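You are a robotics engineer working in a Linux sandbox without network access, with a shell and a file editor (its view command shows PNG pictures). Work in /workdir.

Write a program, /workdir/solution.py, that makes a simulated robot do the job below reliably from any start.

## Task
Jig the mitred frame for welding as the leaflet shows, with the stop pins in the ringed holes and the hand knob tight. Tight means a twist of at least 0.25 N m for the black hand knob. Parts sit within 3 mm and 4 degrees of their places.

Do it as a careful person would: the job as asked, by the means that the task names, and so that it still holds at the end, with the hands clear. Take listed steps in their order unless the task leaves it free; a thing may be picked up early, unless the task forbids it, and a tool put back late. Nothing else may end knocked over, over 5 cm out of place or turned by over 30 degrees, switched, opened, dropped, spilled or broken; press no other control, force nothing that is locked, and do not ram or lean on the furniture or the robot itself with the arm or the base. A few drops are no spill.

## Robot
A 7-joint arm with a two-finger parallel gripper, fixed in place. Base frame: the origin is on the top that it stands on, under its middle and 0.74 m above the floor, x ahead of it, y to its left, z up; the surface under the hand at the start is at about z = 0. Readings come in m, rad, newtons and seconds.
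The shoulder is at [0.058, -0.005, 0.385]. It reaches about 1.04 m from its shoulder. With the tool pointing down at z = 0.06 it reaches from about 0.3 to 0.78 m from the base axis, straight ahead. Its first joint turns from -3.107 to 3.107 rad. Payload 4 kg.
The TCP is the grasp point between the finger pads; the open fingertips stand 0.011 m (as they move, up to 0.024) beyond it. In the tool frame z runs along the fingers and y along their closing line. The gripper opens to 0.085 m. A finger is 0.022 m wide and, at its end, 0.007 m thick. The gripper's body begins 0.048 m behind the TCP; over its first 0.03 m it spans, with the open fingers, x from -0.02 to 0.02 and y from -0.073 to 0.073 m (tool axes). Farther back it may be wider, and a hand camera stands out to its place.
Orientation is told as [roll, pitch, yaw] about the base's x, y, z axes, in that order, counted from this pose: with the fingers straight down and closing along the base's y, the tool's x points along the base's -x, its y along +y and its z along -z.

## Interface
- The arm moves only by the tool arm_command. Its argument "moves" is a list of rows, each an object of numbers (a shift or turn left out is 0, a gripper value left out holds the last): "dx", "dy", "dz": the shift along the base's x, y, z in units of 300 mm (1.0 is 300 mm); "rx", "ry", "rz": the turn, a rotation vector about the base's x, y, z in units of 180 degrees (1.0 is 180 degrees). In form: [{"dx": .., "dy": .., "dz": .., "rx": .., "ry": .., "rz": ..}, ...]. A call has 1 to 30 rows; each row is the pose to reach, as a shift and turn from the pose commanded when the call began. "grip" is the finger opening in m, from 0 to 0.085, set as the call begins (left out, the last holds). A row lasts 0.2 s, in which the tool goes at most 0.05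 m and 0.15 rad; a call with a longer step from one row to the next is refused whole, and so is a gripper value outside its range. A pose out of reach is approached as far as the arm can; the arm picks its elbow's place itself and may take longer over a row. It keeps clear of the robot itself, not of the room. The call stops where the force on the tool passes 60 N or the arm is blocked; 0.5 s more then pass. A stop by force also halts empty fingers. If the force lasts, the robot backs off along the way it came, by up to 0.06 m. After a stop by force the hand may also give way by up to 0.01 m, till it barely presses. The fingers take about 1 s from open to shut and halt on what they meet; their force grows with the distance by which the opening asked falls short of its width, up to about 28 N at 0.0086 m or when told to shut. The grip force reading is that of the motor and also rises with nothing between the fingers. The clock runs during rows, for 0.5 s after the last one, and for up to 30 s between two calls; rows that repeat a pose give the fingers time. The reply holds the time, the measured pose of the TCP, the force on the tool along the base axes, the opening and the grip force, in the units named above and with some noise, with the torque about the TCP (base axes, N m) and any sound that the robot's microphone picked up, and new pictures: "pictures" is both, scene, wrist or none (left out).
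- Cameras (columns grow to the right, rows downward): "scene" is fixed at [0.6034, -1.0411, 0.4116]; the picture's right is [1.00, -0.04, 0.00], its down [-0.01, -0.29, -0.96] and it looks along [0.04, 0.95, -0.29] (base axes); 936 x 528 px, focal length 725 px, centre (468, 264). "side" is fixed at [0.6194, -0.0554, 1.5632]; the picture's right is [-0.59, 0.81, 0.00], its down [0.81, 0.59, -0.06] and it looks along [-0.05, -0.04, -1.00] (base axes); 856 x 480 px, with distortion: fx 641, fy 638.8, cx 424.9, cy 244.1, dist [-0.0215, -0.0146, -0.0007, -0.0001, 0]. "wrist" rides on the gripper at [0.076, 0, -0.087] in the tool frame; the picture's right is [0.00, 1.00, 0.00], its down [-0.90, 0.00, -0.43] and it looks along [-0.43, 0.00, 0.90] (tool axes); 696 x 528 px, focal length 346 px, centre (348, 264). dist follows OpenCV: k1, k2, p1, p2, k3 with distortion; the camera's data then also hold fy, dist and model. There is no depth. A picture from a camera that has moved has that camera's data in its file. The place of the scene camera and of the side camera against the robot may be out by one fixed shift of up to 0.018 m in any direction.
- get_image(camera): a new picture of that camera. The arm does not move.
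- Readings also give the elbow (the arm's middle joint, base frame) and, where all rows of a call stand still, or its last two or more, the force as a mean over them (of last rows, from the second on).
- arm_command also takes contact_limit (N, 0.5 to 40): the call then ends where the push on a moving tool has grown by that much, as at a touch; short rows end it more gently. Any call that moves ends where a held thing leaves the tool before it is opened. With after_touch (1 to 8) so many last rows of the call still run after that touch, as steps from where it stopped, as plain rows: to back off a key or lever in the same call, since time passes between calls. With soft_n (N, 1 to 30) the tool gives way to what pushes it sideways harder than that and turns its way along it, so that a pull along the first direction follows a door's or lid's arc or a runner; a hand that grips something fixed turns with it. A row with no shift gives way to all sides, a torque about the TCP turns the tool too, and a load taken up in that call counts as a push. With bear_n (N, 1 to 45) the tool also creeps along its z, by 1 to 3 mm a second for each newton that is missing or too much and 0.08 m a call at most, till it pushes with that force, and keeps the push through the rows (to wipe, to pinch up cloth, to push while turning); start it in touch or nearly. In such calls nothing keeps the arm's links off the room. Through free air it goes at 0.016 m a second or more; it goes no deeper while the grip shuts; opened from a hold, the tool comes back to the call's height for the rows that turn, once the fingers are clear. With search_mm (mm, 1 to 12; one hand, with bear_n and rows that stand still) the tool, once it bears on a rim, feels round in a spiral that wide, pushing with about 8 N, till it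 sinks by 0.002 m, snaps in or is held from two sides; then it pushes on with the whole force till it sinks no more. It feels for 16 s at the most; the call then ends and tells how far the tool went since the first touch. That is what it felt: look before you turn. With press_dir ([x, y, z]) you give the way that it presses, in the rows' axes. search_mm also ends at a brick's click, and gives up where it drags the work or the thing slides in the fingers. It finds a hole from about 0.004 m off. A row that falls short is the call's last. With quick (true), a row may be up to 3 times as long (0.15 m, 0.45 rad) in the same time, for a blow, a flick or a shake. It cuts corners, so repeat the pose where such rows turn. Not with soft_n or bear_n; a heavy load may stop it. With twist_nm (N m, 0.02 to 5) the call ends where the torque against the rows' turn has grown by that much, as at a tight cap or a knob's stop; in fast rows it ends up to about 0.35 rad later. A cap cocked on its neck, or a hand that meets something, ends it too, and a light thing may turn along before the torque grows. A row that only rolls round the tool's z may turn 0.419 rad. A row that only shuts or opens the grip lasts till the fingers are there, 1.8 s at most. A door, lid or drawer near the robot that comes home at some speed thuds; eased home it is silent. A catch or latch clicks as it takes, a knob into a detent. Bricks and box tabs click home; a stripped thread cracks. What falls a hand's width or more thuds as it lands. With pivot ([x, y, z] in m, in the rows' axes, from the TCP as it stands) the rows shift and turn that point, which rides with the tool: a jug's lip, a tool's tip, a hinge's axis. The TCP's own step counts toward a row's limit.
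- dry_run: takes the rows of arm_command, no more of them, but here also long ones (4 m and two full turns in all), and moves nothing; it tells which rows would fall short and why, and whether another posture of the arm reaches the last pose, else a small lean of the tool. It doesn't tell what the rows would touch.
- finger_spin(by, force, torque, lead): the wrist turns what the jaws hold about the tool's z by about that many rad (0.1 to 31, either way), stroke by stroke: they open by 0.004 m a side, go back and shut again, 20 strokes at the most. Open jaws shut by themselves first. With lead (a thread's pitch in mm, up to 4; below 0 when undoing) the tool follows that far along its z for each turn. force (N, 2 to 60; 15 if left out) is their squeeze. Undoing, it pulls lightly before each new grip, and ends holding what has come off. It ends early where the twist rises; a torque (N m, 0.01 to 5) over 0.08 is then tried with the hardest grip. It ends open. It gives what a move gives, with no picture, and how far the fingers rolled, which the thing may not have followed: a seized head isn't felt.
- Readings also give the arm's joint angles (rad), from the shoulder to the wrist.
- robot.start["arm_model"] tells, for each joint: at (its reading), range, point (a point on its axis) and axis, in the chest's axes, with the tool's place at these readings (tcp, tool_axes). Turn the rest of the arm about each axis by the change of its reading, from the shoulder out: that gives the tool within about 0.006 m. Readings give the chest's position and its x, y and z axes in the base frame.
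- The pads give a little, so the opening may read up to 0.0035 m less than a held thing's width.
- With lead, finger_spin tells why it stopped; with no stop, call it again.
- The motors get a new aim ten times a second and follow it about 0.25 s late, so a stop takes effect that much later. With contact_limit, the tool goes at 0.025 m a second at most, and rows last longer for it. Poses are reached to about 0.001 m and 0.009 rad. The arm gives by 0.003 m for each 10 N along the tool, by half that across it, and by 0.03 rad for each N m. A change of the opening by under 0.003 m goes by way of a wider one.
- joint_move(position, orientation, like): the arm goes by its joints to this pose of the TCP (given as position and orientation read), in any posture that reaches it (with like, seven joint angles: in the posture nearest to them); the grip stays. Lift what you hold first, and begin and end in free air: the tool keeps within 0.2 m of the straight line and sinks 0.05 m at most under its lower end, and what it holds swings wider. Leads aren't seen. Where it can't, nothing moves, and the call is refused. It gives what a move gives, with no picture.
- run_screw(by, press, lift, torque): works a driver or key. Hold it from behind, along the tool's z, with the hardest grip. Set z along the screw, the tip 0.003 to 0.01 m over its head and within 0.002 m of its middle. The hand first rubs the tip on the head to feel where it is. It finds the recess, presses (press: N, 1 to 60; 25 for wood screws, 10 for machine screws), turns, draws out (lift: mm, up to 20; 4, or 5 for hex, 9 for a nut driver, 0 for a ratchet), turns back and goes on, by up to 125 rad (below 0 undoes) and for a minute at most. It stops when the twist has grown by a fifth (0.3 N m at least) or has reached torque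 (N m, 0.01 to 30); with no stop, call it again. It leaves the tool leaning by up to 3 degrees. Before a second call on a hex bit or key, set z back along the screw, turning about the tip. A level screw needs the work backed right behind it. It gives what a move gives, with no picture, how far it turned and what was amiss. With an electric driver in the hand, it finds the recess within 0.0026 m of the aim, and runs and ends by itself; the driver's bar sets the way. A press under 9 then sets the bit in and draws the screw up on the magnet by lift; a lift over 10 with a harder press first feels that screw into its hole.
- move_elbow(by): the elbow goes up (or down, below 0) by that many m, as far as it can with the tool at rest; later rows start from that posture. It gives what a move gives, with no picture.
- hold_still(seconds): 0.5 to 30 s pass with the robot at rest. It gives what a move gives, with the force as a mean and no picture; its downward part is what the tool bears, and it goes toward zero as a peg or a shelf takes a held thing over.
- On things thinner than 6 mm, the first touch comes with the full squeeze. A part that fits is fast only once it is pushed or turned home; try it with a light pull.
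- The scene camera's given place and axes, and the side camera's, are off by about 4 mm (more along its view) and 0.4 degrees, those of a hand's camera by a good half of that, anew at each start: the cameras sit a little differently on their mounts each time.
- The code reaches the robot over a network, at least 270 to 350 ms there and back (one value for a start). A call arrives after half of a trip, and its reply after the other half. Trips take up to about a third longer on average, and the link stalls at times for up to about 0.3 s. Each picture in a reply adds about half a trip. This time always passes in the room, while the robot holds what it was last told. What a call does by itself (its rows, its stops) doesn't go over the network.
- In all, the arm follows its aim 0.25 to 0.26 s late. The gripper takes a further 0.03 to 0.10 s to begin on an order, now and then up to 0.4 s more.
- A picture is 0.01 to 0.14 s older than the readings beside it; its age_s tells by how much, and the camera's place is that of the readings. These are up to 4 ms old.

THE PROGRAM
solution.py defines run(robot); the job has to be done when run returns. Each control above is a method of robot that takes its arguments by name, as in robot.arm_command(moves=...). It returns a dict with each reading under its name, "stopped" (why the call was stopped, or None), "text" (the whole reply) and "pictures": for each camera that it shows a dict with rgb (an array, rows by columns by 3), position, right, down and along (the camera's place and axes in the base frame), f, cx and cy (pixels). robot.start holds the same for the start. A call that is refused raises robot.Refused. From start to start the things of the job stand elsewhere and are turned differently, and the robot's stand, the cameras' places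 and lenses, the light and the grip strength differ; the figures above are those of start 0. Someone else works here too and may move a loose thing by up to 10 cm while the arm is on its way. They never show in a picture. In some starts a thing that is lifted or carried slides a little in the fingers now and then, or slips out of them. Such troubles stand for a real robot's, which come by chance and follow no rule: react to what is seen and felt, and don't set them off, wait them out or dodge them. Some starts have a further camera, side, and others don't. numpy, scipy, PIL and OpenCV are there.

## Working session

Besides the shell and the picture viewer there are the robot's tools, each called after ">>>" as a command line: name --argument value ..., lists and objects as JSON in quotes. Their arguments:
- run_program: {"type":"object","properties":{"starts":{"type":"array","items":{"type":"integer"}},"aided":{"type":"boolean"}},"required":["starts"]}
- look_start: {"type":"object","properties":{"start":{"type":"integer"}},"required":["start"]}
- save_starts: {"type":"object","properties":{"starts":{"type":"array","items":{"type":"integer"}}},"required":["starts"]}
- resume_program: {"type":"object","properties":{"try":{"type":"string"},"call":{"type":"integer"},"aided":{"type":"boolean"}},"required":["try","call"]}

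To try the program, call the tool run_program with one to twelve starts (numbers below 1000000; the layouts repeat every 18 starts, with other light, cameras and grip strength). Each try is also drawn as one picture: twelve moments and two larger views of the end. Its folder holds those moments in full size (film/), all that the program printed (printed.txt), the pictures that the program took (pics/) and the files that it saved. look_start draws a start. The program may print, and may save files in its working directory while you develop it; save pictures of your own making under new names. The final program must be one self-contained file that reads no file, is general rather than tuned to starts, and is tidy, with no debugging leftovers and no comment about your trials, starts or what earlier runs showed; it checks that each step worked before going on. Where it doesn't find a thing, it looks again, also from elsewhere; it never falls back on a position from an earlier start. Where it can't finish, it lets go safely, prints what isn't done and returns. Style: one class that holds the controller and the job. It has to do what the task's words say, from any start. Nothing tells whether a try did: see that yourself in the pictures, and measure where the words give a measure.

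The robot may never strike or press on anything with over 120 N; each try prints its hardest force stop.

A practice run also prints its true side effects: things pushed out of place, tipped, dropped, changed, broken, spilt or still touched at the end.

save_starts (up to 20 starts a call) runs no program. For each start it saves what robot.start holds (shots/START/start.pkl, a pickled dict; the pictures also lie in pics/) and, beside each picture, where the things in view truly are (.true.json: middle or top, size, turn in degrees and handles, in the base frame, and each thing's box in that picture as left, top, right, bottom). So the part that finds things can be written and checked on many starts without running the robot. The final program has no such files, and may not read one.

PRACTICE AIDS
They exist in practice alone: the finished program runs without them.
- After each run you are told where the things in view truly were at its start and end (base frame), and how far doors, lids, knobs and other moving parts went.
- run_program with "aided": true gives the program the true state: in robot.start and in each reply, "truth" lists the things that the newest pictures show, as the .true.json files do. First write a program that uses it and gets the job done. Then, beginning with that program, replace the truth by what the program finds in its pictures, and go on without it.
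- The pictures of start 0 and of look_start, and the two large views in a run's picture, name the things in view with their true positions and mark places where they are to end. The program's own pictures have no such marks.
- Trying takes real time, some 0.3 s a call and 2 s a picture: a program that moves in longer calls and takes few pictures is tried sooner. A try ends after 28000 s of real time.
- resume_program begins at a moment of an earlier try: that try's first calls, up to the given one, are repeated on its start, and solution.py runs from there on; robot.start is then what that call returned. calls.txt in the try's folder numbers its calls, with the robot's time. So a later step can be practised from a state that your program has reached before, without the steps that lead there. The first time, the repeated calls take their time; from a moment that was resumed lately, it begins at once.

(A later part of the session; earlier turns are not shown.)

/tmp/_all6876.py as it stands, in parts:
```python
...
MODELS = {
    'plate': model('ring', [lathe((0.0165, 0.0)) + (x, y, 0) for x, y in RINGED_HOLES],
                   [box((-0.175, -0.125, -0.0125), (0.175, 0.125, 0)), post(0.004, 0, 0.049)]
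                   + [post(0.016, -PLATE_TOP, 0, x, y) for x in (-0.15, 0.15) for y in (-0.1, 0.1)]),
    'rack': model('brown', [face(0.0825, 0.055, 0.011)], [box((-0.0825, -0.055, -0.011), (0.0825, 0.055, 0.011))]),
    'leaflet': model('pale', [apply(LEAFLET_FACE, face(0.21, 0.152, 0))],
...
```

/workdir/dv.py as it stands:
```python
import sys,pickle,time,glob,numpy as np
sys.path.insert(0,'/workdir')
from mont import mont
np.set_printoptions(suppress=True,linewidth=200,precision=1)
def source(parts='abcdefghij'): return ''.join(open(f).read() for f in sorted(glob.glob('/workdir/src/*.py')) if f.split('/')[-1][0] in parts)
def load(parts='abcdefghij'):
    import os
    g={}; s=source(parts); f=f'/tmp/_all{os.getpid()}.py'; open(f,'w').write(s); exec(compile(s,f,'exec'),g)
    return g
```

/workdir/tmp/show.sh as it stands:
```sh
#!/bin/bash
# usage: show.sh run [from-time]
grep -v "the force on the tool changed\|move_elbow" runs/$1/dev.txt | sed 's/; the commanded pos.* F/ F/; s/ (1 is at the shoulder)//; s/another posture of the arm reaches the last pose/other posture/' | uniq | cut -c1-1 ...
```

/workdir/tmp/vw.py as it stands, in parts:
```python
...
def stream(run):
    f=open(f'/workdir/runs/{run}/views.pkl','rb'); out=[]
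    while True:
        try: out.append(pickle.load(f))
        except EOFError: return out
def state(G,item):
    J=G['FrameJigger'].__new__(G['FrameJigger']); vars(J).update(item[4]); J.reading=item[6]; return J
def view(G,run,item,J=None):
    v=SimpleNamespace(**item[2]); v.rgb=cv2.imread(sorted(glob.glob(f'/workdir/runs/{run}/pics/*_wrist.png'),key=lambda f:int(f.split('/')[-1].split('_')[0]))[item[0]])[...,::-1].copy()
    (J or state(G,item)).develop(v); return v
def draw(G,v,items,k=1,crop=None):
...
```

>>> run_program --starts '[77,81]' --aided true

```text
start 77: the program ran to its end; ended at 713 s after 365 calls; force stops 0; side effects: none; picture: runs/019_start77/film.png
truly, at the start (base frame, m): stop pin middle [0.25, 0.398, 0.03], turned 121.0 degrees; stop pin middle [0.124, 0.251, 0.03], turned 153.0 degrees; stop pin middle [0.284, 0.472, 0.03], turned 170.0 degrees; stop pin middle [0.152, 0.506, 0.03], turned 158.0 degrees; stop pin middle [0.175, 0.204, 0.013], turned 142.0 degrees; stop pin middle [0.32, 0.372, 0.03], turned -35.0 degrees; long mitred tube middle [0.644, -0.115, 0.013], turned 43.0 degrees; long mitred tube middle [0.692, -0.272, 0.013], turned 68.0 degrees; short mitred tube middle [0.506, -0.03, 0.013], turned 45.0 degrees; short mitred tube middle [0.485, -0.138, 0.013], turned 57.0 degrees; red clamp bridge middle [0.014, 0.269, 0.017], turned -45.0 degrees; black hand knob middle [0.006, 0.374, 0.014], turned 87.0 degrees; fixture leaflet middle [0.594, 0.23, 0.133], turned -40.0 degrees
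truly, at the end (base frame, m): stop pin middle [0.315, 0.216, 0.052], turned 103.0 degrees; stop pin middle [0.456, 0.075, 0.052], turned 84.0 degrees; stop pin middle [0.173, 0.074, 0.052], turned -122.0 degrees; stop pin middle [0.315, -0.067, 0.052], turned 54.0 degrees; stop pin middle [0.208, 0.18, 0.052], turned 101.0 degrees; stop pin middle [0.421, -0.032, 0.052], turned -83.0 degrees; long mitred tube middle [0.523, 0.055, 0.052], turned 6.0 degrees; long mitred tube middle [0.692, -0.272, 0.013], turned 68.0 degrees; short mitred tube middle [0.506, -0.03, 0.013], turned 45.0 degrees; short mitred tube middle [0.485, -0.138, 0.013], turned 57.0 degrees; red clamp bridge middle [0.014, 0.269, 0.017], turned -45.0 degrees; black hand knob middle [0.006, 0.374, 0.014], turned 87.0 degrees; fixture leaflet middle [0.598, 0.237, 0.133], turned -39.0 degrees
the pin is no longer where it was; trying again
the pin slipped from the fingers; trying again
the long slipped from the fingers; trying again
the long is no longer where it was; trying again
the long is no longer where it was; trying again
the long is no longer where it was; trying again
the long is no longer where it was; trying again
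the long is no longer where it was; trying again
EXC <run_path>._Abort: dev abort

start 81: the program ran to its end; ended at 1411 s after 676 calls; force stops 0; side effects: none; picture: runs/019_start81/film.png
truly, at the start (base frame, m): stop pin middle [0.38, 0.347, 0.03], turned 93.0 degrees; stop pin middle [0.36, 0.42, 0.03], turned 156.0 degrees; stop pin middle [0.511, 0.184, 0.03], turned 156.0 degrees; stop pin middle [0.239, 0.345, 0.034], turned -45.0 degrees; stop pin middle [0.326, 0.289, 0.03], turned -124.0 degrees; stop pin middle [0.269, 0.427, 0.03], turned -134.0 degrees; long mitred tube middle [0.634, -0.173, 0.013], turned 46.0 degrees; long mitred tube middle [0.753, -0.187, 0.013], turned -133.0 degrees; short mitred tube middle [0.521, -0.105, 0.013], turned 58.0 degrees; short mitred tube middle [0.533, -0.199, 0.013], turned 41.0 degrees; red clamp bridge middle [0.085, 0.269, 0.017], turned -45.0 degrees; black hand knob middle [0.179, 0.07, 0.014], turned 69.0 degrees; fixture leaflet middle [0.656, 0.27, 0.133], turned -42.0 degrees
truly, at the end (base frame, m): stop pin middle [0.386, 0.216, 0.052], turned 76.0 degrees; stop pin middle [0.279, 0.181, 0.052], turned 144.0 degrees; stop pin middle [0.492, -0.032, 0.052], turned 127.0 degrees; stop pin middle [0.385, -0.067, 0.052], turned -126.0 degrees; stop pin middle [0.527, 0.074, 0.052], turned -80.0 degrees; stop pin middle [0.243, 0.074, 0.052], turned -175.0 degrees; long mitred tube middle [0.439, 0.127, 0.055], turned -45.0 degrees; long mitred tube middle [0.332, 0.021, 0.055], turned 135.0 degrees; short mitred tube middle [0.299, 0.162, 0.055], turned -134.0 degrees; short mitred tube middle [0.475, -0.014, 0.055], turned -135.0 degrees; red clamp bridge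 middle [0.385, 0.073, 0.072], turned -135.0 degrees; black hand knob middle [0.385, 0.074, 0.091], turned -103.0 degrees; fixture leaflet middle [0.656, 0.27, 0.133], turned -42.0 degrees
the long slipped from the fingers; trying again
the short slipped from the fingers; trying again
the bridge slipped from the fingers; trying again
the knob slipped from the fingers; trying again
The frame is jigged and the knob is tight.
```

```bash
cd /workdir; tmp/show.sh 019_start77 | grep -v "plan pin lean[0-9] \|held saw\|picked\|let go"; echo; tmp/show.sh 019_start81 | grep -v "plan pin lean[0-9] \|held saw\|picked\|let go\|inspect pin" | awk 'NR<8 || !/ plan /'
```

```text
[  14.9 c4 v0]  unwound [-0.216, 0.457, -0.3, 1.557, 0.143, 1.148, 3.028]
[  84.2 c37 v14] survey 12 plate (314.7,74.4,42.5) -44.98 mount [ 75.4  -0.3 -85.9] ['stand', 'plate', 'leaflet', 'wall', 'rack', 'cradle', 'clutter'] [] lacks []
[ 124.5 c43 v16] inspect pin (174.0,201.9,12.8) moved(0.9,2.0,-0.0) q0.92 err(-0.1,-0.1,-0.2) tilt 90/90 known 12
[ 156.5 c48 v17]  plan pin lean10 roll82 grip(1.6,-15.6,-2.3) open67 slide0 goal(-509.3,64.4,-29.5) err(0.2,0.3,-0.2) tilt 90/90
[ 201.4 c70 v18] laid out
[ 214.7 c77 v20] inspect pin (-0.0,481.8,13.0) moved(0.2,-0.1,-0.2) q0.98 err(0.2,0.7,0.8) tilt 90/90 known 12
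[ 214.7 c78 v20]  plan pin lean45 roll-65 grip(14.8,0.0,26.8) open43 slide0 goal(-150.0,0.0,10.0) err(0.2,0.7,0.8) tilt 90/90
[ 223.4 c81 v21]  plan pin lean45 roll-65 grip(14.8,-0.0,26.8) open43 slide0 goal(-150.0,0.0,10.0) err(0.1,0.2,0.8) tilt 90/90
[ 270.9 c109 v24] inspect pin (123.9,251.0,30.5) moved(0.2,0.1,-0.0) q0.93 err(0.1,0.1,0.5) tilt 0/0 known 12
[ 319.2 c138 v28] inspect pin (320.4,372.3,30.5) moved(-0.2,-0.4,-0.0) q0.92 err(0.3,-0.1,0.5) tilt 0/0 known 12
[ 367.1 c166 v32] inspect pin (250.4,398.5,30.5) moved(-0.3,-0.5,-0.0) q0.96 err(0.1,0.1,0.5) tilt 0/0 known 12
[ 406.8 c191 v36] inspect pin (284.8,471.7,30.5) moved(-0.2,-0.4,-0.0) q0.89 err(0.6,-0.7,0.5) tilt 0/0 known 12
   TROUBLE the pin is no longer where it was c194
[ 419.6 c200 v39] inspect pin (284.6,471.3,30.5) moved(-0.1,0.1,-0.0) q0.94 err(0.5,-0.6,0.5) tilt 0/0 known 12
      c212 arm_command {} stopped in row 10: the held thing left the tool F [0.1, 0.6, 0.4] w 0.0
   TROUBLE the pin slipped from the fingers c212
[ 452.9 c221 v42] inspect pin (206.4,308.4,113.3) moved(47.3,130.5,-100.5) q0.88 err(-0.3,-0.1,-0.2) tilt 90/90 known 12
[ 463.7 c227 v44] inspect pin (253.7,438.9,12.8) moved(0.2,0.2,-0.0) q0.99 err(-0.1,0.1,-0.2) tilt 90/90 known 12
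[ 463.7 c227 v44]  plan pin None err(-0.1,0.1,-0.2) tilt 90/90
[ 474.8 c234 v46] inspect pin (153.0,506.6,30.5) moved(-0.3,-0.5,-0.0) q0.90 err(0.7,0.1,0.5) tilt 0/0 known 12
[ 530.4 c265 v50] inspect pin (253.9,439.1,12.8) moved(0.1,-0.3,-0.0) q0.95 err(-0.0,-0.2,-0.2) tilt 90/90 known 12
[ 530.4 c266 v50]  plan pin lean45 roll-138 grip(14.8,0.0,26.8) open43 slide0 goal(-100.0,-100.0,10.0) err(-0.0,-0.2,-0.2) tilt 90/90
[ 539.0 c269 v51]  plan pin lean45 roll-138 grip(14.8,-0.0,26.8) open43 slide0 goal(-100.0,-100.0,10.0) err(-0.3,-0.3,-0.2) tilt 90/90
[ 585.8 c295 v54] verified [0, 2, 2, 1, 1]
[ 596.5 c301 v56] inspect long (643.3,-115.2,13.0) moved(0.5,0.7,0.0) q0.82 err(0.3,0.4,0.0) tilt 0/0 dyaw 0.6 known 12
[ 596.5 c302 v56]  plan long lean0 roll55 grip(0.0,-0.0,16.5) open43 slide0 goal(0.0,75.0,12.5) err(0.3,0.4,0.0) tilt 0/0 dyaw 0.6
[ 602.3 c305 v57]  plan long lean0 roll55 grip(0.0,-0.0,16.5) open43 slide0 goal(0.0,75.0,12.5) err(0.4,0.5,0.0) tilt 0/0 dyaw 0.6
[ 617.1 c313 v57] FORCED DROP long (156.3,125.4,67.4)
   TROUBLE the long slipped from the fingers c314
[ 629.8 c322 v59] inspect long (453.9,92.8,127.8) moved(45.1,-38.0,-67.9) q0.65 err(-25.1,2.1,1.6) tilt 15/78 dyaw -0.5 known 12
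[ 639.9 c329 v61] inspect long (499.1,54.8,59.9) moved(-1.5,-0.3,-4.9) q0.61 err(-25.4,2.0,3.0) tilt 0/78 dyaw -0.6 known 12
[ 639.9 c329 v61]  mitres 38 0.05
   TROUBLE the long is no longer where it was c331
[ 655.0 c337 v64] inspect long (497.6,54.6,55.0) moved(-8.2,0.1,1.6) q0.48 err(-33.6,2.7,-4.0) tilt 15/78 dyaw -0.7 known 12
[ 655.0 c337 v64]  mitres 35 0.0
[ 655.0 c337 v64]  rolled False
[ 655.0 c338 v64]  plan long lean15 roll-2 grip(-0.0,-0.0,16.5) open43 slide2 goal(303.8,-183.3,-29.5) err(-33.6,2.7,-4.0) tilt 15/78 dyaw -0.7
   TROUBLE the long is no longer where it was c340
[ 673.7 c346 v67] inspect long (489.3,54.6,56.7) moved(7.8,-0.5,-1.6) q0.60 err(-25.8,1.8,3.0) tilt 0/78 dyaw -0.3 known 12
[ 673.7 c346 v67]  mitres 39 0.03
   TROUBLE the long is no longer where it was c348
[ 689.2 c354 v70] inspect long (497.1,54.2,55.0) moved(-0.1,1.7,-0.9) q0.50 err(-25.4,3.4,-4.7) tilt 15/78 dyaw -0.5 known 12
[ 689.2 c354 v70]  mitres 34 0.03
[ 689.2 c354 v70]  rolled False
[ 689.2 c355 v70]  plan long lean15 roll-1 grip(-0.0,0.0,16.5) open43 slide2 goal(303.8,-183.3,-29.5) err(-25.4,3.4,-4.7) tilt 15/78 dyaw -0.5
   TROUBLE the long is no longer where it was c357
[ 707.9 c363 v73] inspect long (497.0,55.9,54.2) moved(4.2,-1.2,0.9) q0.61 err(-21.7,1.9,3.0) tilt 0/78 dyaw -0.4 known 12
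[ 707.9 c363 v73]  mitres 40 0.0
   TROUBLE the long is no longer where it was c365
Traceback (most recent call last):
  File "solution.py", line 1766, in run
    try: _run(_Robot(robot))
         ~~~~^^^^^^^^^^^^^^^
  File "solution.py", line 1693, in run
    FrameJigger(robot).run()
    ~~~~~~~~~~~~~~~~~~~~~~^^
  File "solution.py", line 1684, in run
    self.do_job()
    ~~~~~~~~~~~^^
  File "solution.py", line 1665, in do_job
    self.attempt(self.fetch, kind)
    ~~~~~~~~~~~~^^^^^^^^^^^^^^^^^^
  File "solution.py", line 1651, in attempt
    self.recover()
    ~~~~~~~~~~~~^^
  File "solution.py", line 1724, in g
    b = before(J, *a, **k) if before else None
        ~~~~~~^^^^^^^^^^^^
  File "solution.py", line 1754, in _guard
    if _LIMIT.seen > _LIMIT.troubles or J.scans >= _LIMIT.scans or J.reading['time_s'] > _LIMIT.time: raise _Abort('dev abort')
                                                                                                      ^^^^^^^^^^^^^^^^^^^^^^^^^
<run_path>._Abort: dev abort

real 745 cpu 116 calls 365 views 74

[  13.6 c4 v0]  unwound [-0.394, 0.415, -0.628, 1.492, 0.248, 1.314, 2.887]
[  77.7 c36 v14] survey 12 plate (385.4,74.3,42.3) -45.03 mount [ 75.2  -0.3 -88.4] ['stand', 'plate', 'leaflet', 'wall', 'rack', 'cradle', 'clutter'] [] lacks []
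[ 129.0 c43 v16] inspect knob (179.7,69.8,14.3) moved(-1.1,-0.3,-0.0) q0.93 err(-0.4,-0.5,0.3) tilt 0/0 known 12
[ 129.0 c44 v16]  plan knob lean20 roll8 grip(4.0,-1.8,29.2) open59 slide0 goal(183.2,-303.8,-28.0) err(-0.4,-0.5,0.3) tilt 0/0
[ 147.3 c48 v17]  plan knob lean20 roll11 grip(4.0,-2.5,29.6) open59 slide0 goal(183.2,-303.8,-28.0) err(-0.3,-0.5,0.3) tilt 0/0
[ 186.8 c69 v17] laid out
[ 479.0 c239 v39]  plan pin lean14 roll-4 grip(2.4,0.0,21.7) open43 slide0 goal(-100.0,-100.0,10.0) err(0.0,-0.0,0.3) tilt 0/0
[ 529.2 c268 v43] verified [0, 2, 2, 1, 1]
[ 542.7 c275 v45] inspect long (632.6,-172.8,12.8) moved(0.5,0.4,-0.0) q0.68 err(-0.2,1.0,-0.2) tilt 0/0 dyaw -0.3 known 12
[ 565.4 c288 v46] FORCED DROP long (294.4,34.0,84.7)
   TROUBLE the long slipped from the fingers c289
[ 578.3 c297 v48] inspect long (592.3,-51.4,149.1) moved(24.6,41.1,-136.3) q0.36 err(-36.2,3.9,-19.2) tilt 0/10 dyaw 1.9 known 12
[ 589.6 c303 v50] inspect long (616.9,-10.2,12.8) moved(-30.9,-22.1,17.9) q0.87 err(-1.5,-0.4,-1.5) tilt 9/10 dyaw 0.2 known 12
[ 634.9 c328 v52]  check long OK (0.8,0.4,0.0) q0.79 err(0.2,0.3,-0.2) tilt 0/0 dyaw -0.1
[ 647.2 c335 v54] inspect long (752.1,-186.7,12.8) moved(1.0,-0.1,0.0) q0.80 err(-0.2,-0.1,-0.2) tilt 0/0 dyaw 0.1 known 12
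[ 695.4 c363 v56]  check long OK (-0.7,-0.1,0.0) q0.80 err(0.0,0.2,-0.2) tilt 0/0 dyaw -0.2
[ 705.7 c369 v58] verified [0, 0, 2, 1, 1]
[ 715.6 c375 v60] inspect short (519.8,-106.1,12.8) moved(0.9,0.6,0.0) q0.73 err(-0.6,0.0,-0.2) tilt 0/0 dyaw 0.3 known 12
[ 742.3 c388 v61] FORCED DROP short (148.0,-13.2,67.3)
   TROUBLE the short slipped from the fingers c389
[ 755.4 c397 v63] inspect short (473.7,-33.8,129.2) moved(14.9,-82.0,-90.0) q0.81 err(1.4,2.6,-2.5) tilt 20/157 dyaw 0.1 known 12
[ 765.0 c403 v65] inspect short (488.6,-115.8,39.1) moved(-0.1,0.6,2.6) q0.88 err(-0.0,2.6,-0.3) tilt 21/157 dyaw -0.3 known 12
[ 816.3 c433 v67]  check short OK (0.5,0.3,-0.0) q0.90 err(-0.4,0.5,-0.2) tilt 0/180 dyaw 0.2
[ 828.0 c439 v69] inspect short (532.2,-198.7,12.8) moved(1.1,-1.7,0.0) q0.63 err(-0.1,0.9,-0.2) tilt 0/0 dyaw 0.0 known 12
[ 884.2 c470 v71]  check short OK (-0.2,1.0,-0.0) q0.63 err(0.7,-0.0,-0.2) tilt 0/0 dyaw -0.0
[ 893.3 c476 v73]  verify long q0.84 off(0.5,0.4,0.0) s1.00 err(-0.1,0.2,-0.2) tilt 0/0 dyaw -0.2
[ 893.3 c476 v73]  verify long q0.87 off(0.5,0.4,0.0) s1.00 err(-0.5,-0.0,-0.2) tilt 0/0 dyaw -0.2
[ 893.3 c476 v73]  verify short q0.93 off(0.3,0.0,0.0) s1.00 err(-0.5,0.2,-0.2) tilt 0/180 dyaw 0.1
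[ 893.3 c476 v73]  verify short q0.84 off(0.2,1.0,0.0) s1.00 err(0.8,-0.1,-0.2) tilt 0/0 dyaw -0.3
[ 893.3 c476 v73] verified [0, 0, 0, 1, 1]
[ 904.9 c482 v75] inspect bridge (85.3,268.8,17.3) moved(-0.3,-0.1,-0.0) q0.99 err(-0.0,-0.3,0.3) tilt 0/0 dyaw -0.0 known 12
[ 934.2 c499 v76] FORCED DROP bridge (-169.6,1.2,67.8)
   TROUBLE the bridge slipped from the fingers c500
[ 948.6 c508 v78] inspect bridge (299.3,139.3,133.3) moved(-160.7,80.2,-128.0) q0.95 err(-6.5,2.5,-11.7) tilt 0/9 dyaw 4.1 known 12
[ 958.9 c515 v80] inspect bridge (138.5,219.5,5.3) moved(6.7,-2.2,11.7) q0.96 err(0.2,0.2,-0.0) tilt 9/9 dyaw -0.2 known 12
[1005.5 c543 v83]  check bridge OK (-1.1,-0.8,-0.0) q1.00 err(0.2,-0.0,0.3) tilt 0/0 dyaw 0.4
[1014.4 c549 v85] verified [0, 0, 0, 0, 1]
[1026.3 c555 v87] inspect knob (300.5,-269.6,14.8) moved(-0.5,-0.5,-0.6) q0.93 err(-0.0,-0.0,0.3) tilt 0/0 known 12
[1054.0 c572 v88] FORCED DROP knob (137.0,-132.0,79.3)
   TROUBLE the knob slipped from the fingers c573
[1067.0 c581 v90] inspect knob (399.3,-49.5,141.8) moved(-41.7,-122.6,-127.5) q0.84 err(-0.3,-1.1,0.3) tilt 180/180 known 12
[1078.3 c587 v92] inspect knob (357.7,-172.1,14.3) moved(-0.1,0.7,0.0) q0.80 err(-0.5,-0.4,0.3) tilt 180/180 known 12
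[1127.6 c613 v95] inspect knob (450.0,-270.1,20.8) moved(-6.1,11.8,-4.5) q0.94 err(-1.1,0.7,0.3) tilt 55/54 known 12
[1180.5 c644 v98] inspect knob (549.4,-270.6,13.7) moved(0.5,-0.1,0.6) q0.97 err(-0.1,0.3,0.3) tilt 0/0 known 12
      c670 finger_spin {'by': 25, 'force': 20, 'torque': 0.5, 'lead': 1.25} the twist at the wrist rose to the torque asked for F [-0.3, 0.1, -0.2] w 0.0633
[1404.9 c672 v99]  tightened (0.0,-0.0,49.0) None
real 1409 cpu 118 calls 676 views 99
```

```bash
cd /workdir/tmp; cat v3.py; cat > t13.py <<'E'
from vw import *
G=dv.load(); globals().update(G)
ims=[]
for a in sys.argv[1:]:
  r,ns=a.split(':'); S=stream(r)
  for n in map(int,ns.split(',')):
    J=state(G,S[min(n,len(S)-1)]); v=view(G,r,S[n-1],J)
    ims.append(cv2.resize(draw(G,v,[(MODELS[p.kind].hulls,p.pose,(0,0,255)) for p in J.parts]),None,fx=0.72,fy=0.72,interpolation=cv2.INTER_AREA))
while len(ims)%3: ims.append(0*ims[0])
cv2.imwrite('o.png',np.vstack([np.hstack(ims[i:i+3]) for i in range(0,len(ims),3)]))
E
python3 t13.py 019_start77:37,60,61,62,63,64
```

```text
from vw import *
G=dv.load(); globals().update(G)
ims=[]
for a in sys.argv[1:]:
    r,ns=a.split(':'); S={i[0]:i for i in stream(r)}
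    for n in map(int,ns.split(',')):
        it=S[n]; J=state(G,it); v=view(G,r,it,J)
        im=draw(G,v,[(MODELS[p.kind].hulls,p.pose if p is not J.held else J.pose@J.hold,(0,0,255)) for p in J.parts]); cv2.putText(im,f'{r} {n}',(5,20),0,0.6,(0,255,255),1); ims.append(im)
while len(ims)%2: ims.append(0*ims[0])
cv2.imwrite('o.png',np.vstack([np.hstack(ims[i:i+2]) for i in range(0,len(ims),2)]))
```

View /workdir/tmp/o.png

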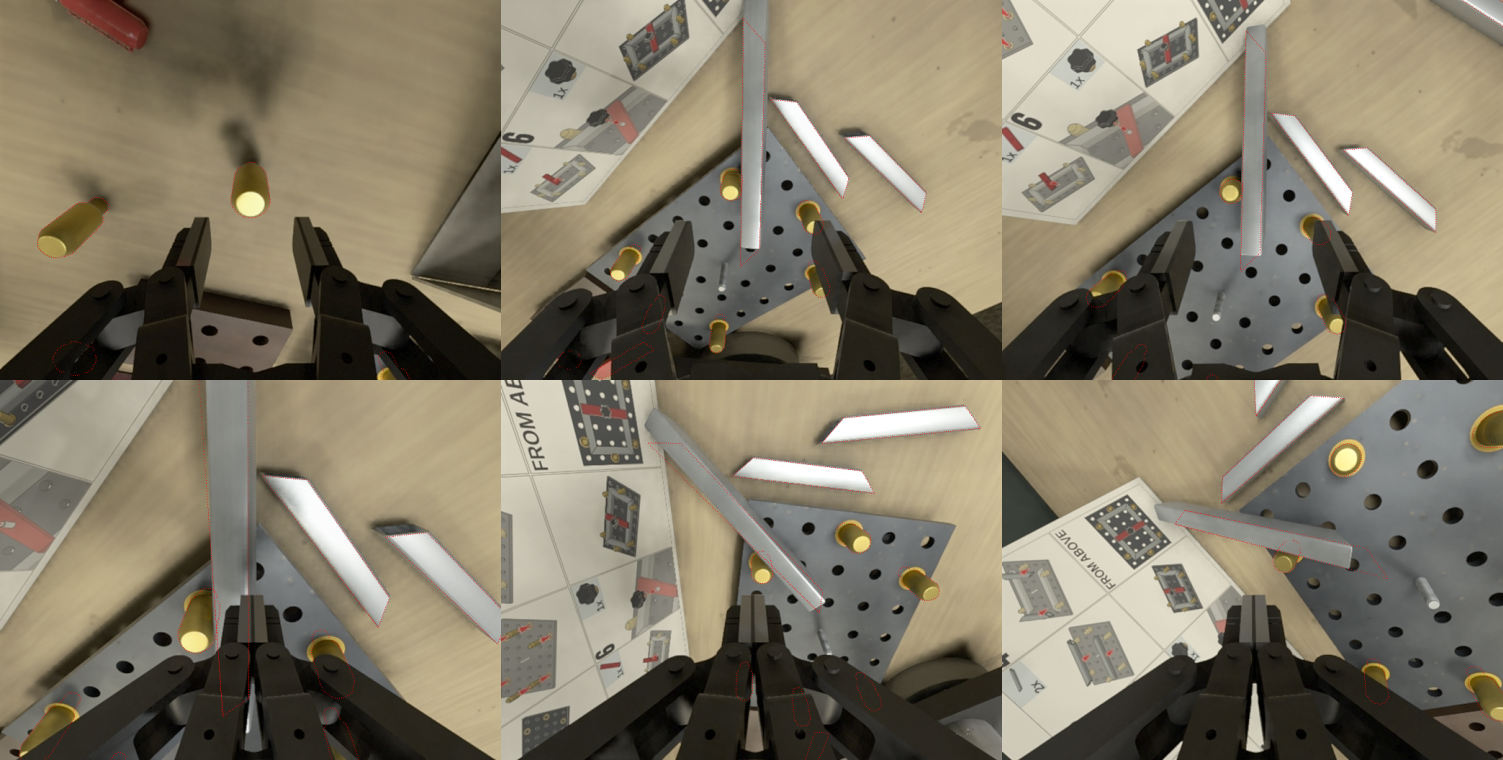

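```bash
cd /workdir; ls; wc -l src/*; cat src/a_geometry.py
```

```text
__pycache__
build.py
devlib.py
dv.py
exp1.py
hooks.py
mont.py
montage.py
pics
runs
shots
solution.py
src
start0
tmp
truth.py
x_drop.py
x_tubes.py
  403 src/a_geometry.py
  249 src/b_vision.py
   33 src/c_class.py
  217 src/d_see.py
  139 src/e_move.py
  122 src/f_look.py
  530 src/g_job.py
 1693 total
"""Jig a mitred frame for welding: six stop pins, four tubes, the clamp bridge and the hand knob.

Everything is found with the wrist camera by fitting the outlines of the known parts. Poses are
4 x 4 matrices in the base frame, lengths are in metres. A solid is (pose, half sizes, corner radius).
"""
from contextlib import suppress
from functools import lru_cache
from itertools import islice, product
from types import SimpleNamespace

import cv2
import numpy as np
from scipy.ndimage import binary_fill_holes, map_coordinates
from scipy.optimize import minimize
from scipy.spatial.transform import Rotation

X, Y, Z = np.eye(3)


# ---------------------------------------------------------------- geometry

def frame(axes=np.eye(3), origin=(0, 0, 0)):
    pose = np.eye(4)
    pose[:3, :3], pose[:3, 3] = axes, origin
    return pose


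def shift(x=0.0, y=0.0, z=0.0):
    return frame(origin=(x, y, z))


def turn(vector):
    return frame(cv2.Rodrigues(np.asarray(vector, float))[0])


def inverse(pose):
    return frame(pose[:3, :3].T, -pose[:3, :3].T @ pose[:3, 3])


def apply(pose, points):
    return points @ pose[:3, :3].T + pose[:3, 3]


def spins(count):
    return [turn(Z * angle) for angle in np.linspace(0, 2 * np.pi, count, endpoint=False)]


def unit(vector):
    return vector / (np.linalg.norm(vector, axis=-1, keepdims=True) + 1e-12)


def difference(start, end):
    """The shift and the rotation vector, in base axes, that take one pose to the other."""
    return np.r_[end[:3, 3] - start[:3, 3], Rotation.from_matrix(end[:3, :3] @ start[:3, :3].T).as_rotvec()]


def moved(pose, step):
    """The pose after a shift and a turn about its own origin, both in base axes."""
    return frame(turn(step[3:])[:3, :3] @ pose[:3, :3], pose[:3, 3] + step[:3])


def tilt_between(a, b):
    """The shortest rotation vector that takes direction a to direction b."""
    axis = np.cross(a, b)
    return unit(axis) * np.arctan2(np.linalg.norm(axis), a @ b)


def ranked(costs):
    """The flat indices of the finite costs, least first."""
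    return np.argsort(costs, None)[:np.isfinite(costs).sum()]


def heading(vector):
    return np.arctan2(vector[1], vector[0])


def box(low, high, round_=False):
    half = np.abs(np.subtract(high, low)) / 2
    return shift(*np.add(low, high) / 2), half, half[0] if round_ else 0.0


def post(radius, low, high, x=0.0, y=0.0):
    return box((x - radius, y - radius, low), (x + radius, y + radius, high), True)


def placed(pose, solids):
    return [(pose @ own, half, radius) for own, half, radius in solids]


def skin(solids, spacing):
    """Points all over the surfaces of the solids."""
    points = []
    for pose, half, radius in solids:
        ticks = [np.linspace(-h, h, int(np.ceil(2 * h / spacing)) + 1) for h in half]
        grid = np.stack(np.meshgrid(*ticks), -1).reshape(-1, 3)
        grid = grid[np.isclose(np.abs(grid), half).any(1)]
        if radius:
            grid[:, :2] *= radius / np.maximum(np.hypot(grid[:, :1], grid[:, 1:2]), radius)
        points.append(apply(pose, grid))
    return np.vstack(points)


def distance(points, solids):
    """The signed distance from each point to the nearest of the solids."""
    nearest = np.full(points.shape[:-1], np.inf)
    for pose, half, radius in solids:
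        x, y, z = np.moveaxis(np.abs((points - pose[:3, 3]) @ pose[:3, :3]) - half + (radius, radius, 0), -1, 0)
        side = np.hypot(np.maximum(x, 0), np.maximum(y, 0)) + np.minimum(np.maximum(x, y), 0) - radius
        gap = np.hypot(np.maximum(side, 0), np.maximum(z, 0)) + np.minimum(np.maximum(side, z), 0)
        nearest = np.minimum(nearest, gap)
    return nearest


def clearance(points, solids, floor, enough=0.03):
    """The least room, counted up to enough, that points keep beyond their own margins from the solids and the floor."""
    points, margins = points[:, :3], points[:, 3]
    least = min(enough, np.min(points[:, 2] - floor - margins))
    low, high = points.min(0), points.max(0)
    for solid in solids:
        centre, extent = solid[0][:3, 3], np.abs(solid[0][:3, :3]) @ solid[1] + max(least, 0) + margins.max()
        if (centre + extent > low).all() and (centre - extent < high).all():
            near = np.flatnonzero(points[:, 2] < centre[2] + extent[2])
            near = near[(np.abs(points[near, :2] - centre[:2]) < extent[:2]).all(1)]
            least = np.min(distance(points[near], [solid]) - margins[near], initial=least)
    return least


def rough_room(tools, opening, solids, floor):
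    """The room that a sparse sample of the hand keeps from the solids and the floor, at each of many poses close together."""
    points = hand_skin(round(opening, 3))
    points = points[points[:, 2] > -0.12][::13]
    cloud = points[:, :3] @ tools[:, :3, :3].transpose(0, 2, 1) + tools[:, None, :3, 3]
    near = [solid for solid in solids if distance(tools[:, :3, 3], [solid]).min() < 0.1]
    return (np.minimum(distance(cloud, near), cloud[..., 2] - floor) - points[:, 3]).min(1)


def blocked(eye, points, solids):
    """Which points are hidden from the eye by one of the solids."""
    hidden = np.zeros(len(points), bool)
    for pose, half, _ in solids:
        start = apply(inverse(pose), eye)
        ray = apply(inverse(pose), points) - start + 1e-12
        a, b = (-half - start) / ray, (half - start) / ray
        enter, leave = np.minimum(a, b).max(1), np.maximum(a, b).min(1)
        hidden |= (enter < leave) & (enter < 0.995) & (leave > 0)
    return hidden


def lathe(*profile):
    """The corner points of a convex body of revolution, from (radius, height) pairs."""
    angles = np.linspace(0, 2 * np.pi, 32, endpoint=False)
    return np.array([(r * np.cos(a), r * np.sin(a), z) for r, z in profile for a in angles])


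def lobes(first):
    """The corner points of every other lobe of the knob's star-shaped head, from that angle on."""
    angles = np.radians(np.add.outer((0, 120, 240), np.linspace(-30, 30, 9)).ravel() + first)
    rim = (0.0197 + 0.0017 * np.cos(6 * angles)) * np.exp(1j * angles)
    return np.array([(scale * point.real, scale * point.imag, z) for point in rim
                     for scale, z in ((0.95, 0.0005), (1, 0.003), (1, 0.012), (0.94, 0.014))])


def face(x, y, z):
    """The corners of a level rectangle at height z."""
    return np.array(list(product((-x, x), (-y, y), [z])))


def mitred(length):
    """The top face of a tube, whose long side faces +y. Its other faces mirror the table and show poorly."""
    return np.array([(end * (length / 2 - 0.0125 + y), y, 0.0123) for y in (-0.0113, 0.0113) for end in (-1, 1)])


# ---------------------------------------------------------------- the robot and the parts

SHOULDER = np.array([0.06, 0.0, 0.385])
UPPER_ARM, FOREARM, WRIST_TO_TCP = 0.4212, 0.3144, 0.3095
DOWN = np.diag([-1.0, 1.0, -1.0, 1.0])
OUTWARD = DOWN @ turn(Z * np.pi)
STAND = [box((-0.095, -0.127, 0.065), (0.118, 0.218, 0.101)), post(0.12, 0.0, 0.065),
         post(0.05, 0.1, 0.44, x=0.06), post(0.045, 0.1, 0.115, -0.055, 0.173), post(0.027, 0.1, 1.0, -0.055, 0.173)]
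PADS = shift(z=0.012)


def fingertip(opening):
    """How far the fingertips stand beyond the TCP."""
    return float(np.interp(opening, (0.025, 0.05, 0.07, 0.085), (0.024, 0.0212, 0.0165, 0.011)))


def finger_solids(opening):
    """The pads and the links that carry them, in the tool frame."""
    tip, face = fingertip(opening), opening / 2
    inner, outer = np.array([face + 0.0073, tip - 0.0435]), np.array([face + 0.0253, tip - 0.051])
    knee = np.array([0.0553, -0.0636]) + np.array([0.0087, -0.0239]) * opening / 0.085
    solids = [box((-0.011, face, tip - 0.005), (0.011, face + 0.007, tip)),
              box((-0.011, face, tip - 0.038), (0.011, face + 0.0135, tip - 0.005))]
    for start, end, wide in ((inner, outer, 0.0135), (inner, (0.0127, -0.077), 0.0195),
                             (outer, knee, 0.0135), (knee, (0.0306, -0.0836), 0.0135)):
        link = shift(0, *start) @ turn(X * heading(end - start))
        solids += placed(link, [box((-wide, -0.006, -0.007), (wide, np.hypot(*(end - start)) + 0.006, 0.007))])
    return solids + placed(turn(Z * np.pi), solids) + [box((-0.02, -0.037, -0.078), (0.02, 0.037, -0.048))]


HAND_BODY = [box((-0.038, -0.045, -0.1), (0.038, 0.045, -0.078)), post(0.046, -0.33, -0.1),
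             box((-0.056, -0.019, -0.119), (-0.033, 0.019, -0.079)), box((0.035, -0.022, -0.118), (0.1, 0.022, -0.08)),
             box((0.035, -0.046, -0.162), (0.077, 0.046, -0.14))]



@lru_cache(maxsize=32)
def hand_skin(opening):
    """Points on the hand in the tool frame, each with the room that it should keep as a fourth value."""
    points = np.r_[skin(finger_solids(opening)[:2], 0.005), skin(finger_solids(opening)[6:8], 0.005),
                   skin(finger_solids(opening), 0.012), skin(HAND_BODY, 0.018)]
    return np.c_[points, np.clip(-0.1 * points[:, 2], 0, 0.009)]


def polar(tools):
    """Tool poses as the arm feels them: the wrist's azimuth and radius about the shoulder, the TCP's
    height, the sines of the tool's lean outward and sideways, and its roll from camera outward."""
    along, facing = tools[..., :3, 2], tools[..., :3, 0]
    wrist = tools[..., :3, 3] - WRIST_TO_TCP * along - SHOULDER
    facing = facing + (along - Z) * facing[..., 2:] / (1.000001 - along[..., 2:])
    wrist, lean, facing = (v[..., 0] + 1j * v[..., 1] for v in (wrist, along, facing))
    lean = np.where(along[..., 2] < 0, lean * np.abs(wrist) / wrist, 1)
    return np.stack([np.angle(wrist), np.abs(wrist), tools[..., 2, 3], lean.real, lean.imag, np.angle(facing / wrist)], -1)


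def from_polar(azimuth, radius, height, out, side, roll):
    lean = tilt_between(-Z, np.array([out, side, -np.sqrt(1 - out ** 2 - side ** 2)]))
    return (shift(*SHOULDER[:2]) @ turn(Z * azimuth) @ shift(radius + WRIST_TO_TCP * out, WRIST_TO_TCP * side, height)
            @ turn(lean) @ turn(Z * roll) @ OUTWARD)


def strain(tools):
    """How awkward tool poses are for the arm with its elbow up; infinite where it can't take them."""
    _, radius, height, out, side, roll = np.moveaxis(polar(tools), -1, 0)
    lean = np.minimum(np.hypot(out, side), 1)
    down = np.sqrt(1 - lean ** 2)
    rise = height + WRIST_TO_TCP * down - SHOULDER[2]
    reach = np.hypot(radius, rise)
    slope = np.arctan2(rise, radius) - np.arccos(
        np.clip((FOREARM ** 2 + reach ** 2 - UPPER_ARM ** 2) / (2 * FOREARM * reach), -1, 1))
    straight = out * np.cos(slope) - down * np.sin(slope)
    spare = np.minimum(np.minimum(0.727 - reach, reach - 0.252), radius - 0.2)
    able = (spare > 0) & (np.abs(roll) < 2.85) & (lean < 0.8) & (straight > -0.3)
    return np.where(able, lean + 0.015 * roll ** 4 + 0.5 * np.exp(-np.abs(spare) / 0.012), np.inf)


def effort(start, end):
    """The length of a move; a turn of 3 rad takes as long as a shift of 1 m."""
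    step = difference(start, end)
    return max(np.linalg.norm(step[:3]), np.linalg.norm(step[3:]) / 3)


def leg(start, end, stride, eased=False):
    """The poses, at most a stride apart, that lead from one polar place to another."""
    rough = [from_polar(*place) for place in np.linspace(start, end, 7)]
    length = 6 * max(map(effort, rough, rough[1:]))
    shares = np.linspace(0, 1, 2 + int(length * (1.5 if eased else 1) / stride))[1:]
    return [from_polar(*(start + (end - start) * (t * t * (3 - 2 * t) if eased else t))) for t in shares]


PLATE_TOP = 0.042
FLOORS = (0.0, PLATE_TOP, PLATE_TOP + 0.025)
RINGED_HOLES = np.array([(-0.1, 0.1), (0.1, 0.1), (0.15, 0.0), (-0.15, 0.0), (-0.1, -0.1), (0.1, -0.1)])
LEAFLET_FACE = shift(0, -0.021, 0.1325) @ turn(X * np.radians(60))


def model(colour, hulls, solids, count=1, floors=FLOORS[:2]):
    """A kind of thing: its colour, the convex pieces of its outline, its solids and the heights it may stand at."""
    core = np.linspace(hulls[0].mean(0), hulls[0], 10)[1:-1].reshape(-1, 3)
    return SimpleNamespace(colour=colour, hulls=hulls, solids=solids, skin=skin(solids, 0.006), core=core,
                           count=count, floors=floors)


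MODELS = {
    'plate': model('ring', [lathe((0.0165, 0.0)) + (x, y, 0) for x, y in RINGED_HOLES],
                   [box((-0.175, -0.125, -0.0125), (0.175, 0.125, 0)), post(0.004, 0, 0.049)]
                   + [post(0.016, -PLATE_TOP, 0, x, y) for x in (-0.15, 0.15) for y in (-0.1, 0.1)]),
    'rack': model('brown', [face(0.0825, 0.055, 0.011)], [box((-0.0825, -0.055, -0.011), (0.0825, 0.055, 0.011))]),
    'leaflet': model('pale', [apply(LEAFLET_FACE, face(0.21, 0.152, 0))],
                     placed(LEAFLET_FACE, [box((-0.212, -0.155, -0.12), (0.212, 0.155, 0.002))])),
    'pin': model('brass', [lathe((0.0125, -0.01), (0.0125, 0.024), (0.009, 0.03)),
                           lathe((0.0058, -0.03), (0.0077, -0.0283), (0.0077, -0.01))],
                 [post(0.0125, -0.01, 0.03), post(0.0078, -0.03, -0.01)], 6, (0.0, 0.004, 0.022, PLATE_TOP)),
    'long': model('steel', [mitred(0.273)], [box((-0.124, -0.0125, -0.0125), (0.124, 0.0125, 0.0125)),
                                            box((-0.135, 0.004, -0.0125), (0.135, 0.0125, 0.0125))], 2, FLOORS),
    'short': model('steel', [mitred(0.173)], [box((-0.074, -0.0125, -0.0125), (0.074, 0.0125, 0.0125)),
                                             box((-0.085, 0.004, -0.0125), (0.085, 0.0125, 0.0125))], 2, FLOORS),
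    'bridge': model('red', [face(0.084, 0.015, 0.005)], [box((-0.084, -0.015, -0.005), (0.084, 0.015, 0.005))],
                    floors=(0.012, *FLOORS)),
    'knob': model('black', [lobes(0), lobes(60)], [post(0.0215, 0, 0.014), post(0.01, -0.014, 0)]),
}

CRADLE = [box((-0.058, -0.019, -0.017), (0.058, 0.019, -0.011))] + [
    box((x - 0.009, -0.024, -0.017), (x + 0.009, 0.024, -0.005)) for x in (-0.05, 0.05)]

# The ways in which a thing rests: its footprint, two heights that it fills, and its possible poses there.
EITHER_WAY = [shift(z=0.0125), shift(z=0.0125) @ turn(Z * np.pi)]
RESTS = {
    'rack': [((0.165, 0.11), (0.022,), [shift(z=0.011)])],
    'pin': [((0.025, 0.025), (0.03, 0.05), [shift(z=0.03)]),
            ((0.025, 0.025), (0.008, 0.03), [shift(z=0.01), shift(z=0.03) @ turn(X * np.pi)]),
            ((0.055, 0.022), (0.009, 0.016), [pose @ turn(Y * np.pi / 2) for pose in EITHER_WAY])],
    'long': [((0.25, 0.025), (0.0245,), EITHER_WAY)],
    'short': [((0.15, 0.025), (0.0245,), EITHER_WAY)],
    'bridge': [((0.168, 0.03), (0.0215,), [shift(z=0.017)]), ((0.168, 0.03), (0.0095,), [shift(z=0.005)])],
    'knob': [((0.038, 0.038), (0.024,), [shift(z=0.014) @ spin for spin in spins(18)[:3]]
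              + [spin @ shift(-0.005, 0, 0.016) @ turn(Y * np.radians(55)) @ spins(12)[1] for spin in spins(12)]),
             ((0.038, 0.038), (0.011,), [shift(z=0.014) @ turn(X * np.pi) @ spin for spin in spins(18)[:3]])],
}
PARTS = ('pin', 'long', 'short', 'bridge', 'knob')
TUBES = ('long', 'short')
SEEN_IN_HAND = ('pin', 'bridge')
LEVEL = (0.02, 0.02, 1e-5, 1e-4, 1e-4, 0.2)
FREE = (0.02, 0.02, 0.004, 0.15, 0.15, 0.2)
PITCHED = (0.02, 0.02, 0.004, 0.002, 0.15, 0.2)
IN_HAND = (0.003, 0.0002, 0.002, 0.002, 0.08, 0.002)


def tumbled(kind, pose):
    """Whether this is the knob tipped onto its rim or lying on its head."""
    return kind == 'knob' and pose[2, 2] < 0.8


def levelled(kind, pose):
    """The pose turned to the nearest way of resting on a level top."""
    up = pose[2, :3]
    if kind == 'pin' and abs(up[2]) < 0.7:
        return frame(turn(Z * heading(pose[:3, 2]))[:3, :3] @ turn(Y * np.pi / 2)[:3, :3], pose[:3, 3])
    return moved(pose, np.r_[0, 0, 0, tilt_between(pose[:3, 2] * np.sign(up[2]), Z)])



def grips(width, points, pitches, depths, rolls={0: 0}, bases=(np.eye(4),)):
    """Ways to hold a part: (tool pose in the part's frame, width held, the open fingers' gap to it, how poor it is).

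    The choices come as {value: cost}; depth is how far the held point lies beyond the TCP.
    """
    return [(shift(*point) @ base @ turn(X * np.radians(roll)) @ turn(Y * np.radians(pitch)) @ OUTWARD @ shift(z=-depth),
             width, gap, points[point] + pitches[pitch] + depths[depth] + rolls[roll] + GAPS[gap])
            for point, base, pitch, depth, roll, gap in product(points, bases, pitches, depths, rolls, GAPS)]


def both_ways(costs):
    return {sign * value: cost for value, cost in costs.items() for sign in (1, -1)}


def along(axis, costs):
    return {tuple(axis * place): cost for place, cost in costs.items()}


def handling(ways, turns, rests, slots, slot_turns, way_in, leeway=(0.003, 0.003, 0.003), play=0.003):
    """How a kind of part is gripped and fitted.

    turns are those that leave it looking the same, and rests the ways to set it down. way_in lists the
    (outward, up) offsets from its slot by which it is brought in; from the last of them it goes straight
    down. leeway is how far it may sit from its slot, and play how far the opening may be from the width held.
    """
    tools, widths, gaps, costs = map(np.array, zip(*ways))
    return SimpleNamespace(tools=tools, widths=widths, openings=np.round(widths + 2 * gaps, 3), costs=costs,
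                           turns=np.array(turns), rests=rests, slots=slots, slot_turns=slot_turns, way_in=way_in,
                           leeway=np.array(leeway), play=play)


GAPS = {0.009: 0, 0.006: 0.15, 0.0035: 0.6}
PITCHES = both_ways({0: 0, 7: 0.02, 14: 0.04, 21: 0.06, 28: 0.1, 35: 0.2})
ROLLS = both_ways({0: 0, 6: 0.35, 12: 0.8})
STEEP = both_ways({45: 0.3, 60: 0.3, 75: 0.25, 90: 0.2, 105: 0.25, 120: 0.3, 135: 0.3})
HANDLING = {
    'pin': handling(
        grips(0.025, along(Z, {0.012: 0, 0.021: 0.25, 0.002: 0.4, -0.005: 0.7}), {**PITCHES, **STEEP},
              {0.01: 0, 0.017: 0.2, 0.021: 0.4})
        + grips(0.0155, along(Z, {-0.023: 1.2}), STEEP, {0.017: 0, 0.021: 0.2})
        + grips(0.06, along(X, both_ways({0: 1.0, 0.007: 1.4})), both_ways({0: 0, 20: 0.1}), {0.013: 0, 0.016: 0.2}, ROLLS,
                [turn(X * np.pi / 2), turn(-X * np.pi / 2)]),
        spins(24), [shift(z=0.03), shift(z=0.0125) @ turn(Y * np.pi / 2)],
        [shift(x, y, 0.01) for x, y in RINGED_HOLES], spins(16), [(0, 0.04), (0, 0.023)]),
    'long': handling(
        grips(0.025, along(X, both_ways({0: 0, 0.012: 0.15, 0.024: 0.4})), PITCHES, {0.0165: 0, 0.02: 0.2}, bases=spins(2)),
        spins(1), [shift(z=0.0125)], [spin @ shift(0, 0.075, 0.0125) for spin in spins(2)], spins(1),
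        [(-0.003, 0.054), (-0.002, 0.005), (0, 0.003)], (0.0011, 0.0012, 0.003)),
    'short': handling(
        grips(0.025, along(X, both_ways({0.03: 0, 0.038: 0.3, 0.015: 0.5, 0: 0.5})), PITCHES, {0.0165: 0, 0.02: 0.2}, bases=spins(2)),
        spins(1), [shift(z=0.0125)], [spin @ shift(0, 0.1247, 0.0125) for spin in spins(4)[1::2]], spins(1),
        [(0, 0.054), (0, 0.044)], (0.0014, 0.0014, 0.003)),
    'bridge': handling(
        grips(0.03, along(X, both_ways({0: 0.1, 0.012: 0, 0.024: 0.05, 0.032: 0.3})), PITCHES,
              {0.0175: 0, 0.02: 0.2, 0.0225: 0.6}, ROLLS),
        spins(2), [shift(z=0.005)], [spins(4)[1] @ shift(z=0.03)], spins(2), [(0, 0.04), (0, 0.027)]),
    'knob': handling(
        grips(0.041, along(Z, {0.007: 0}), PITCHES, {0.014: 0, 0.019: 0.2, 0.0215: 0.7}, ROLLS)
        + grips(0.041, along(Z, {0.007: 0.3, 0.003: 0.4}), STEEP, {0.014: 0, 0.018: 0.2, 0.0215: 0.4}),
        spins(24), [shift(z=0.014), shift(z=0.0205) @ turn(Y * np.pi / 2)],
        [spins(4)[1] @ shift(z=0.058)], spins(2), [(0, 0.022), (0, 0.008)], play=0.006),
}
KNOB_HOME = 0.049
STAND_OFF = 0.055
RELEASE = 0.012
SET_DOWN = [(0, 0.03), (0, 0.006)]
STANCES = np.array([frame(from_polar(0, 0, 0, *stance)[:3, :3]) for stance in
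                    product(np.linspace(-0.6, 0.75, 19), np.linspace(-0.4, 0.4, 5), np.radians(range(-150, 151, 15)))])
TRIES, STEPS = 7, 50
```

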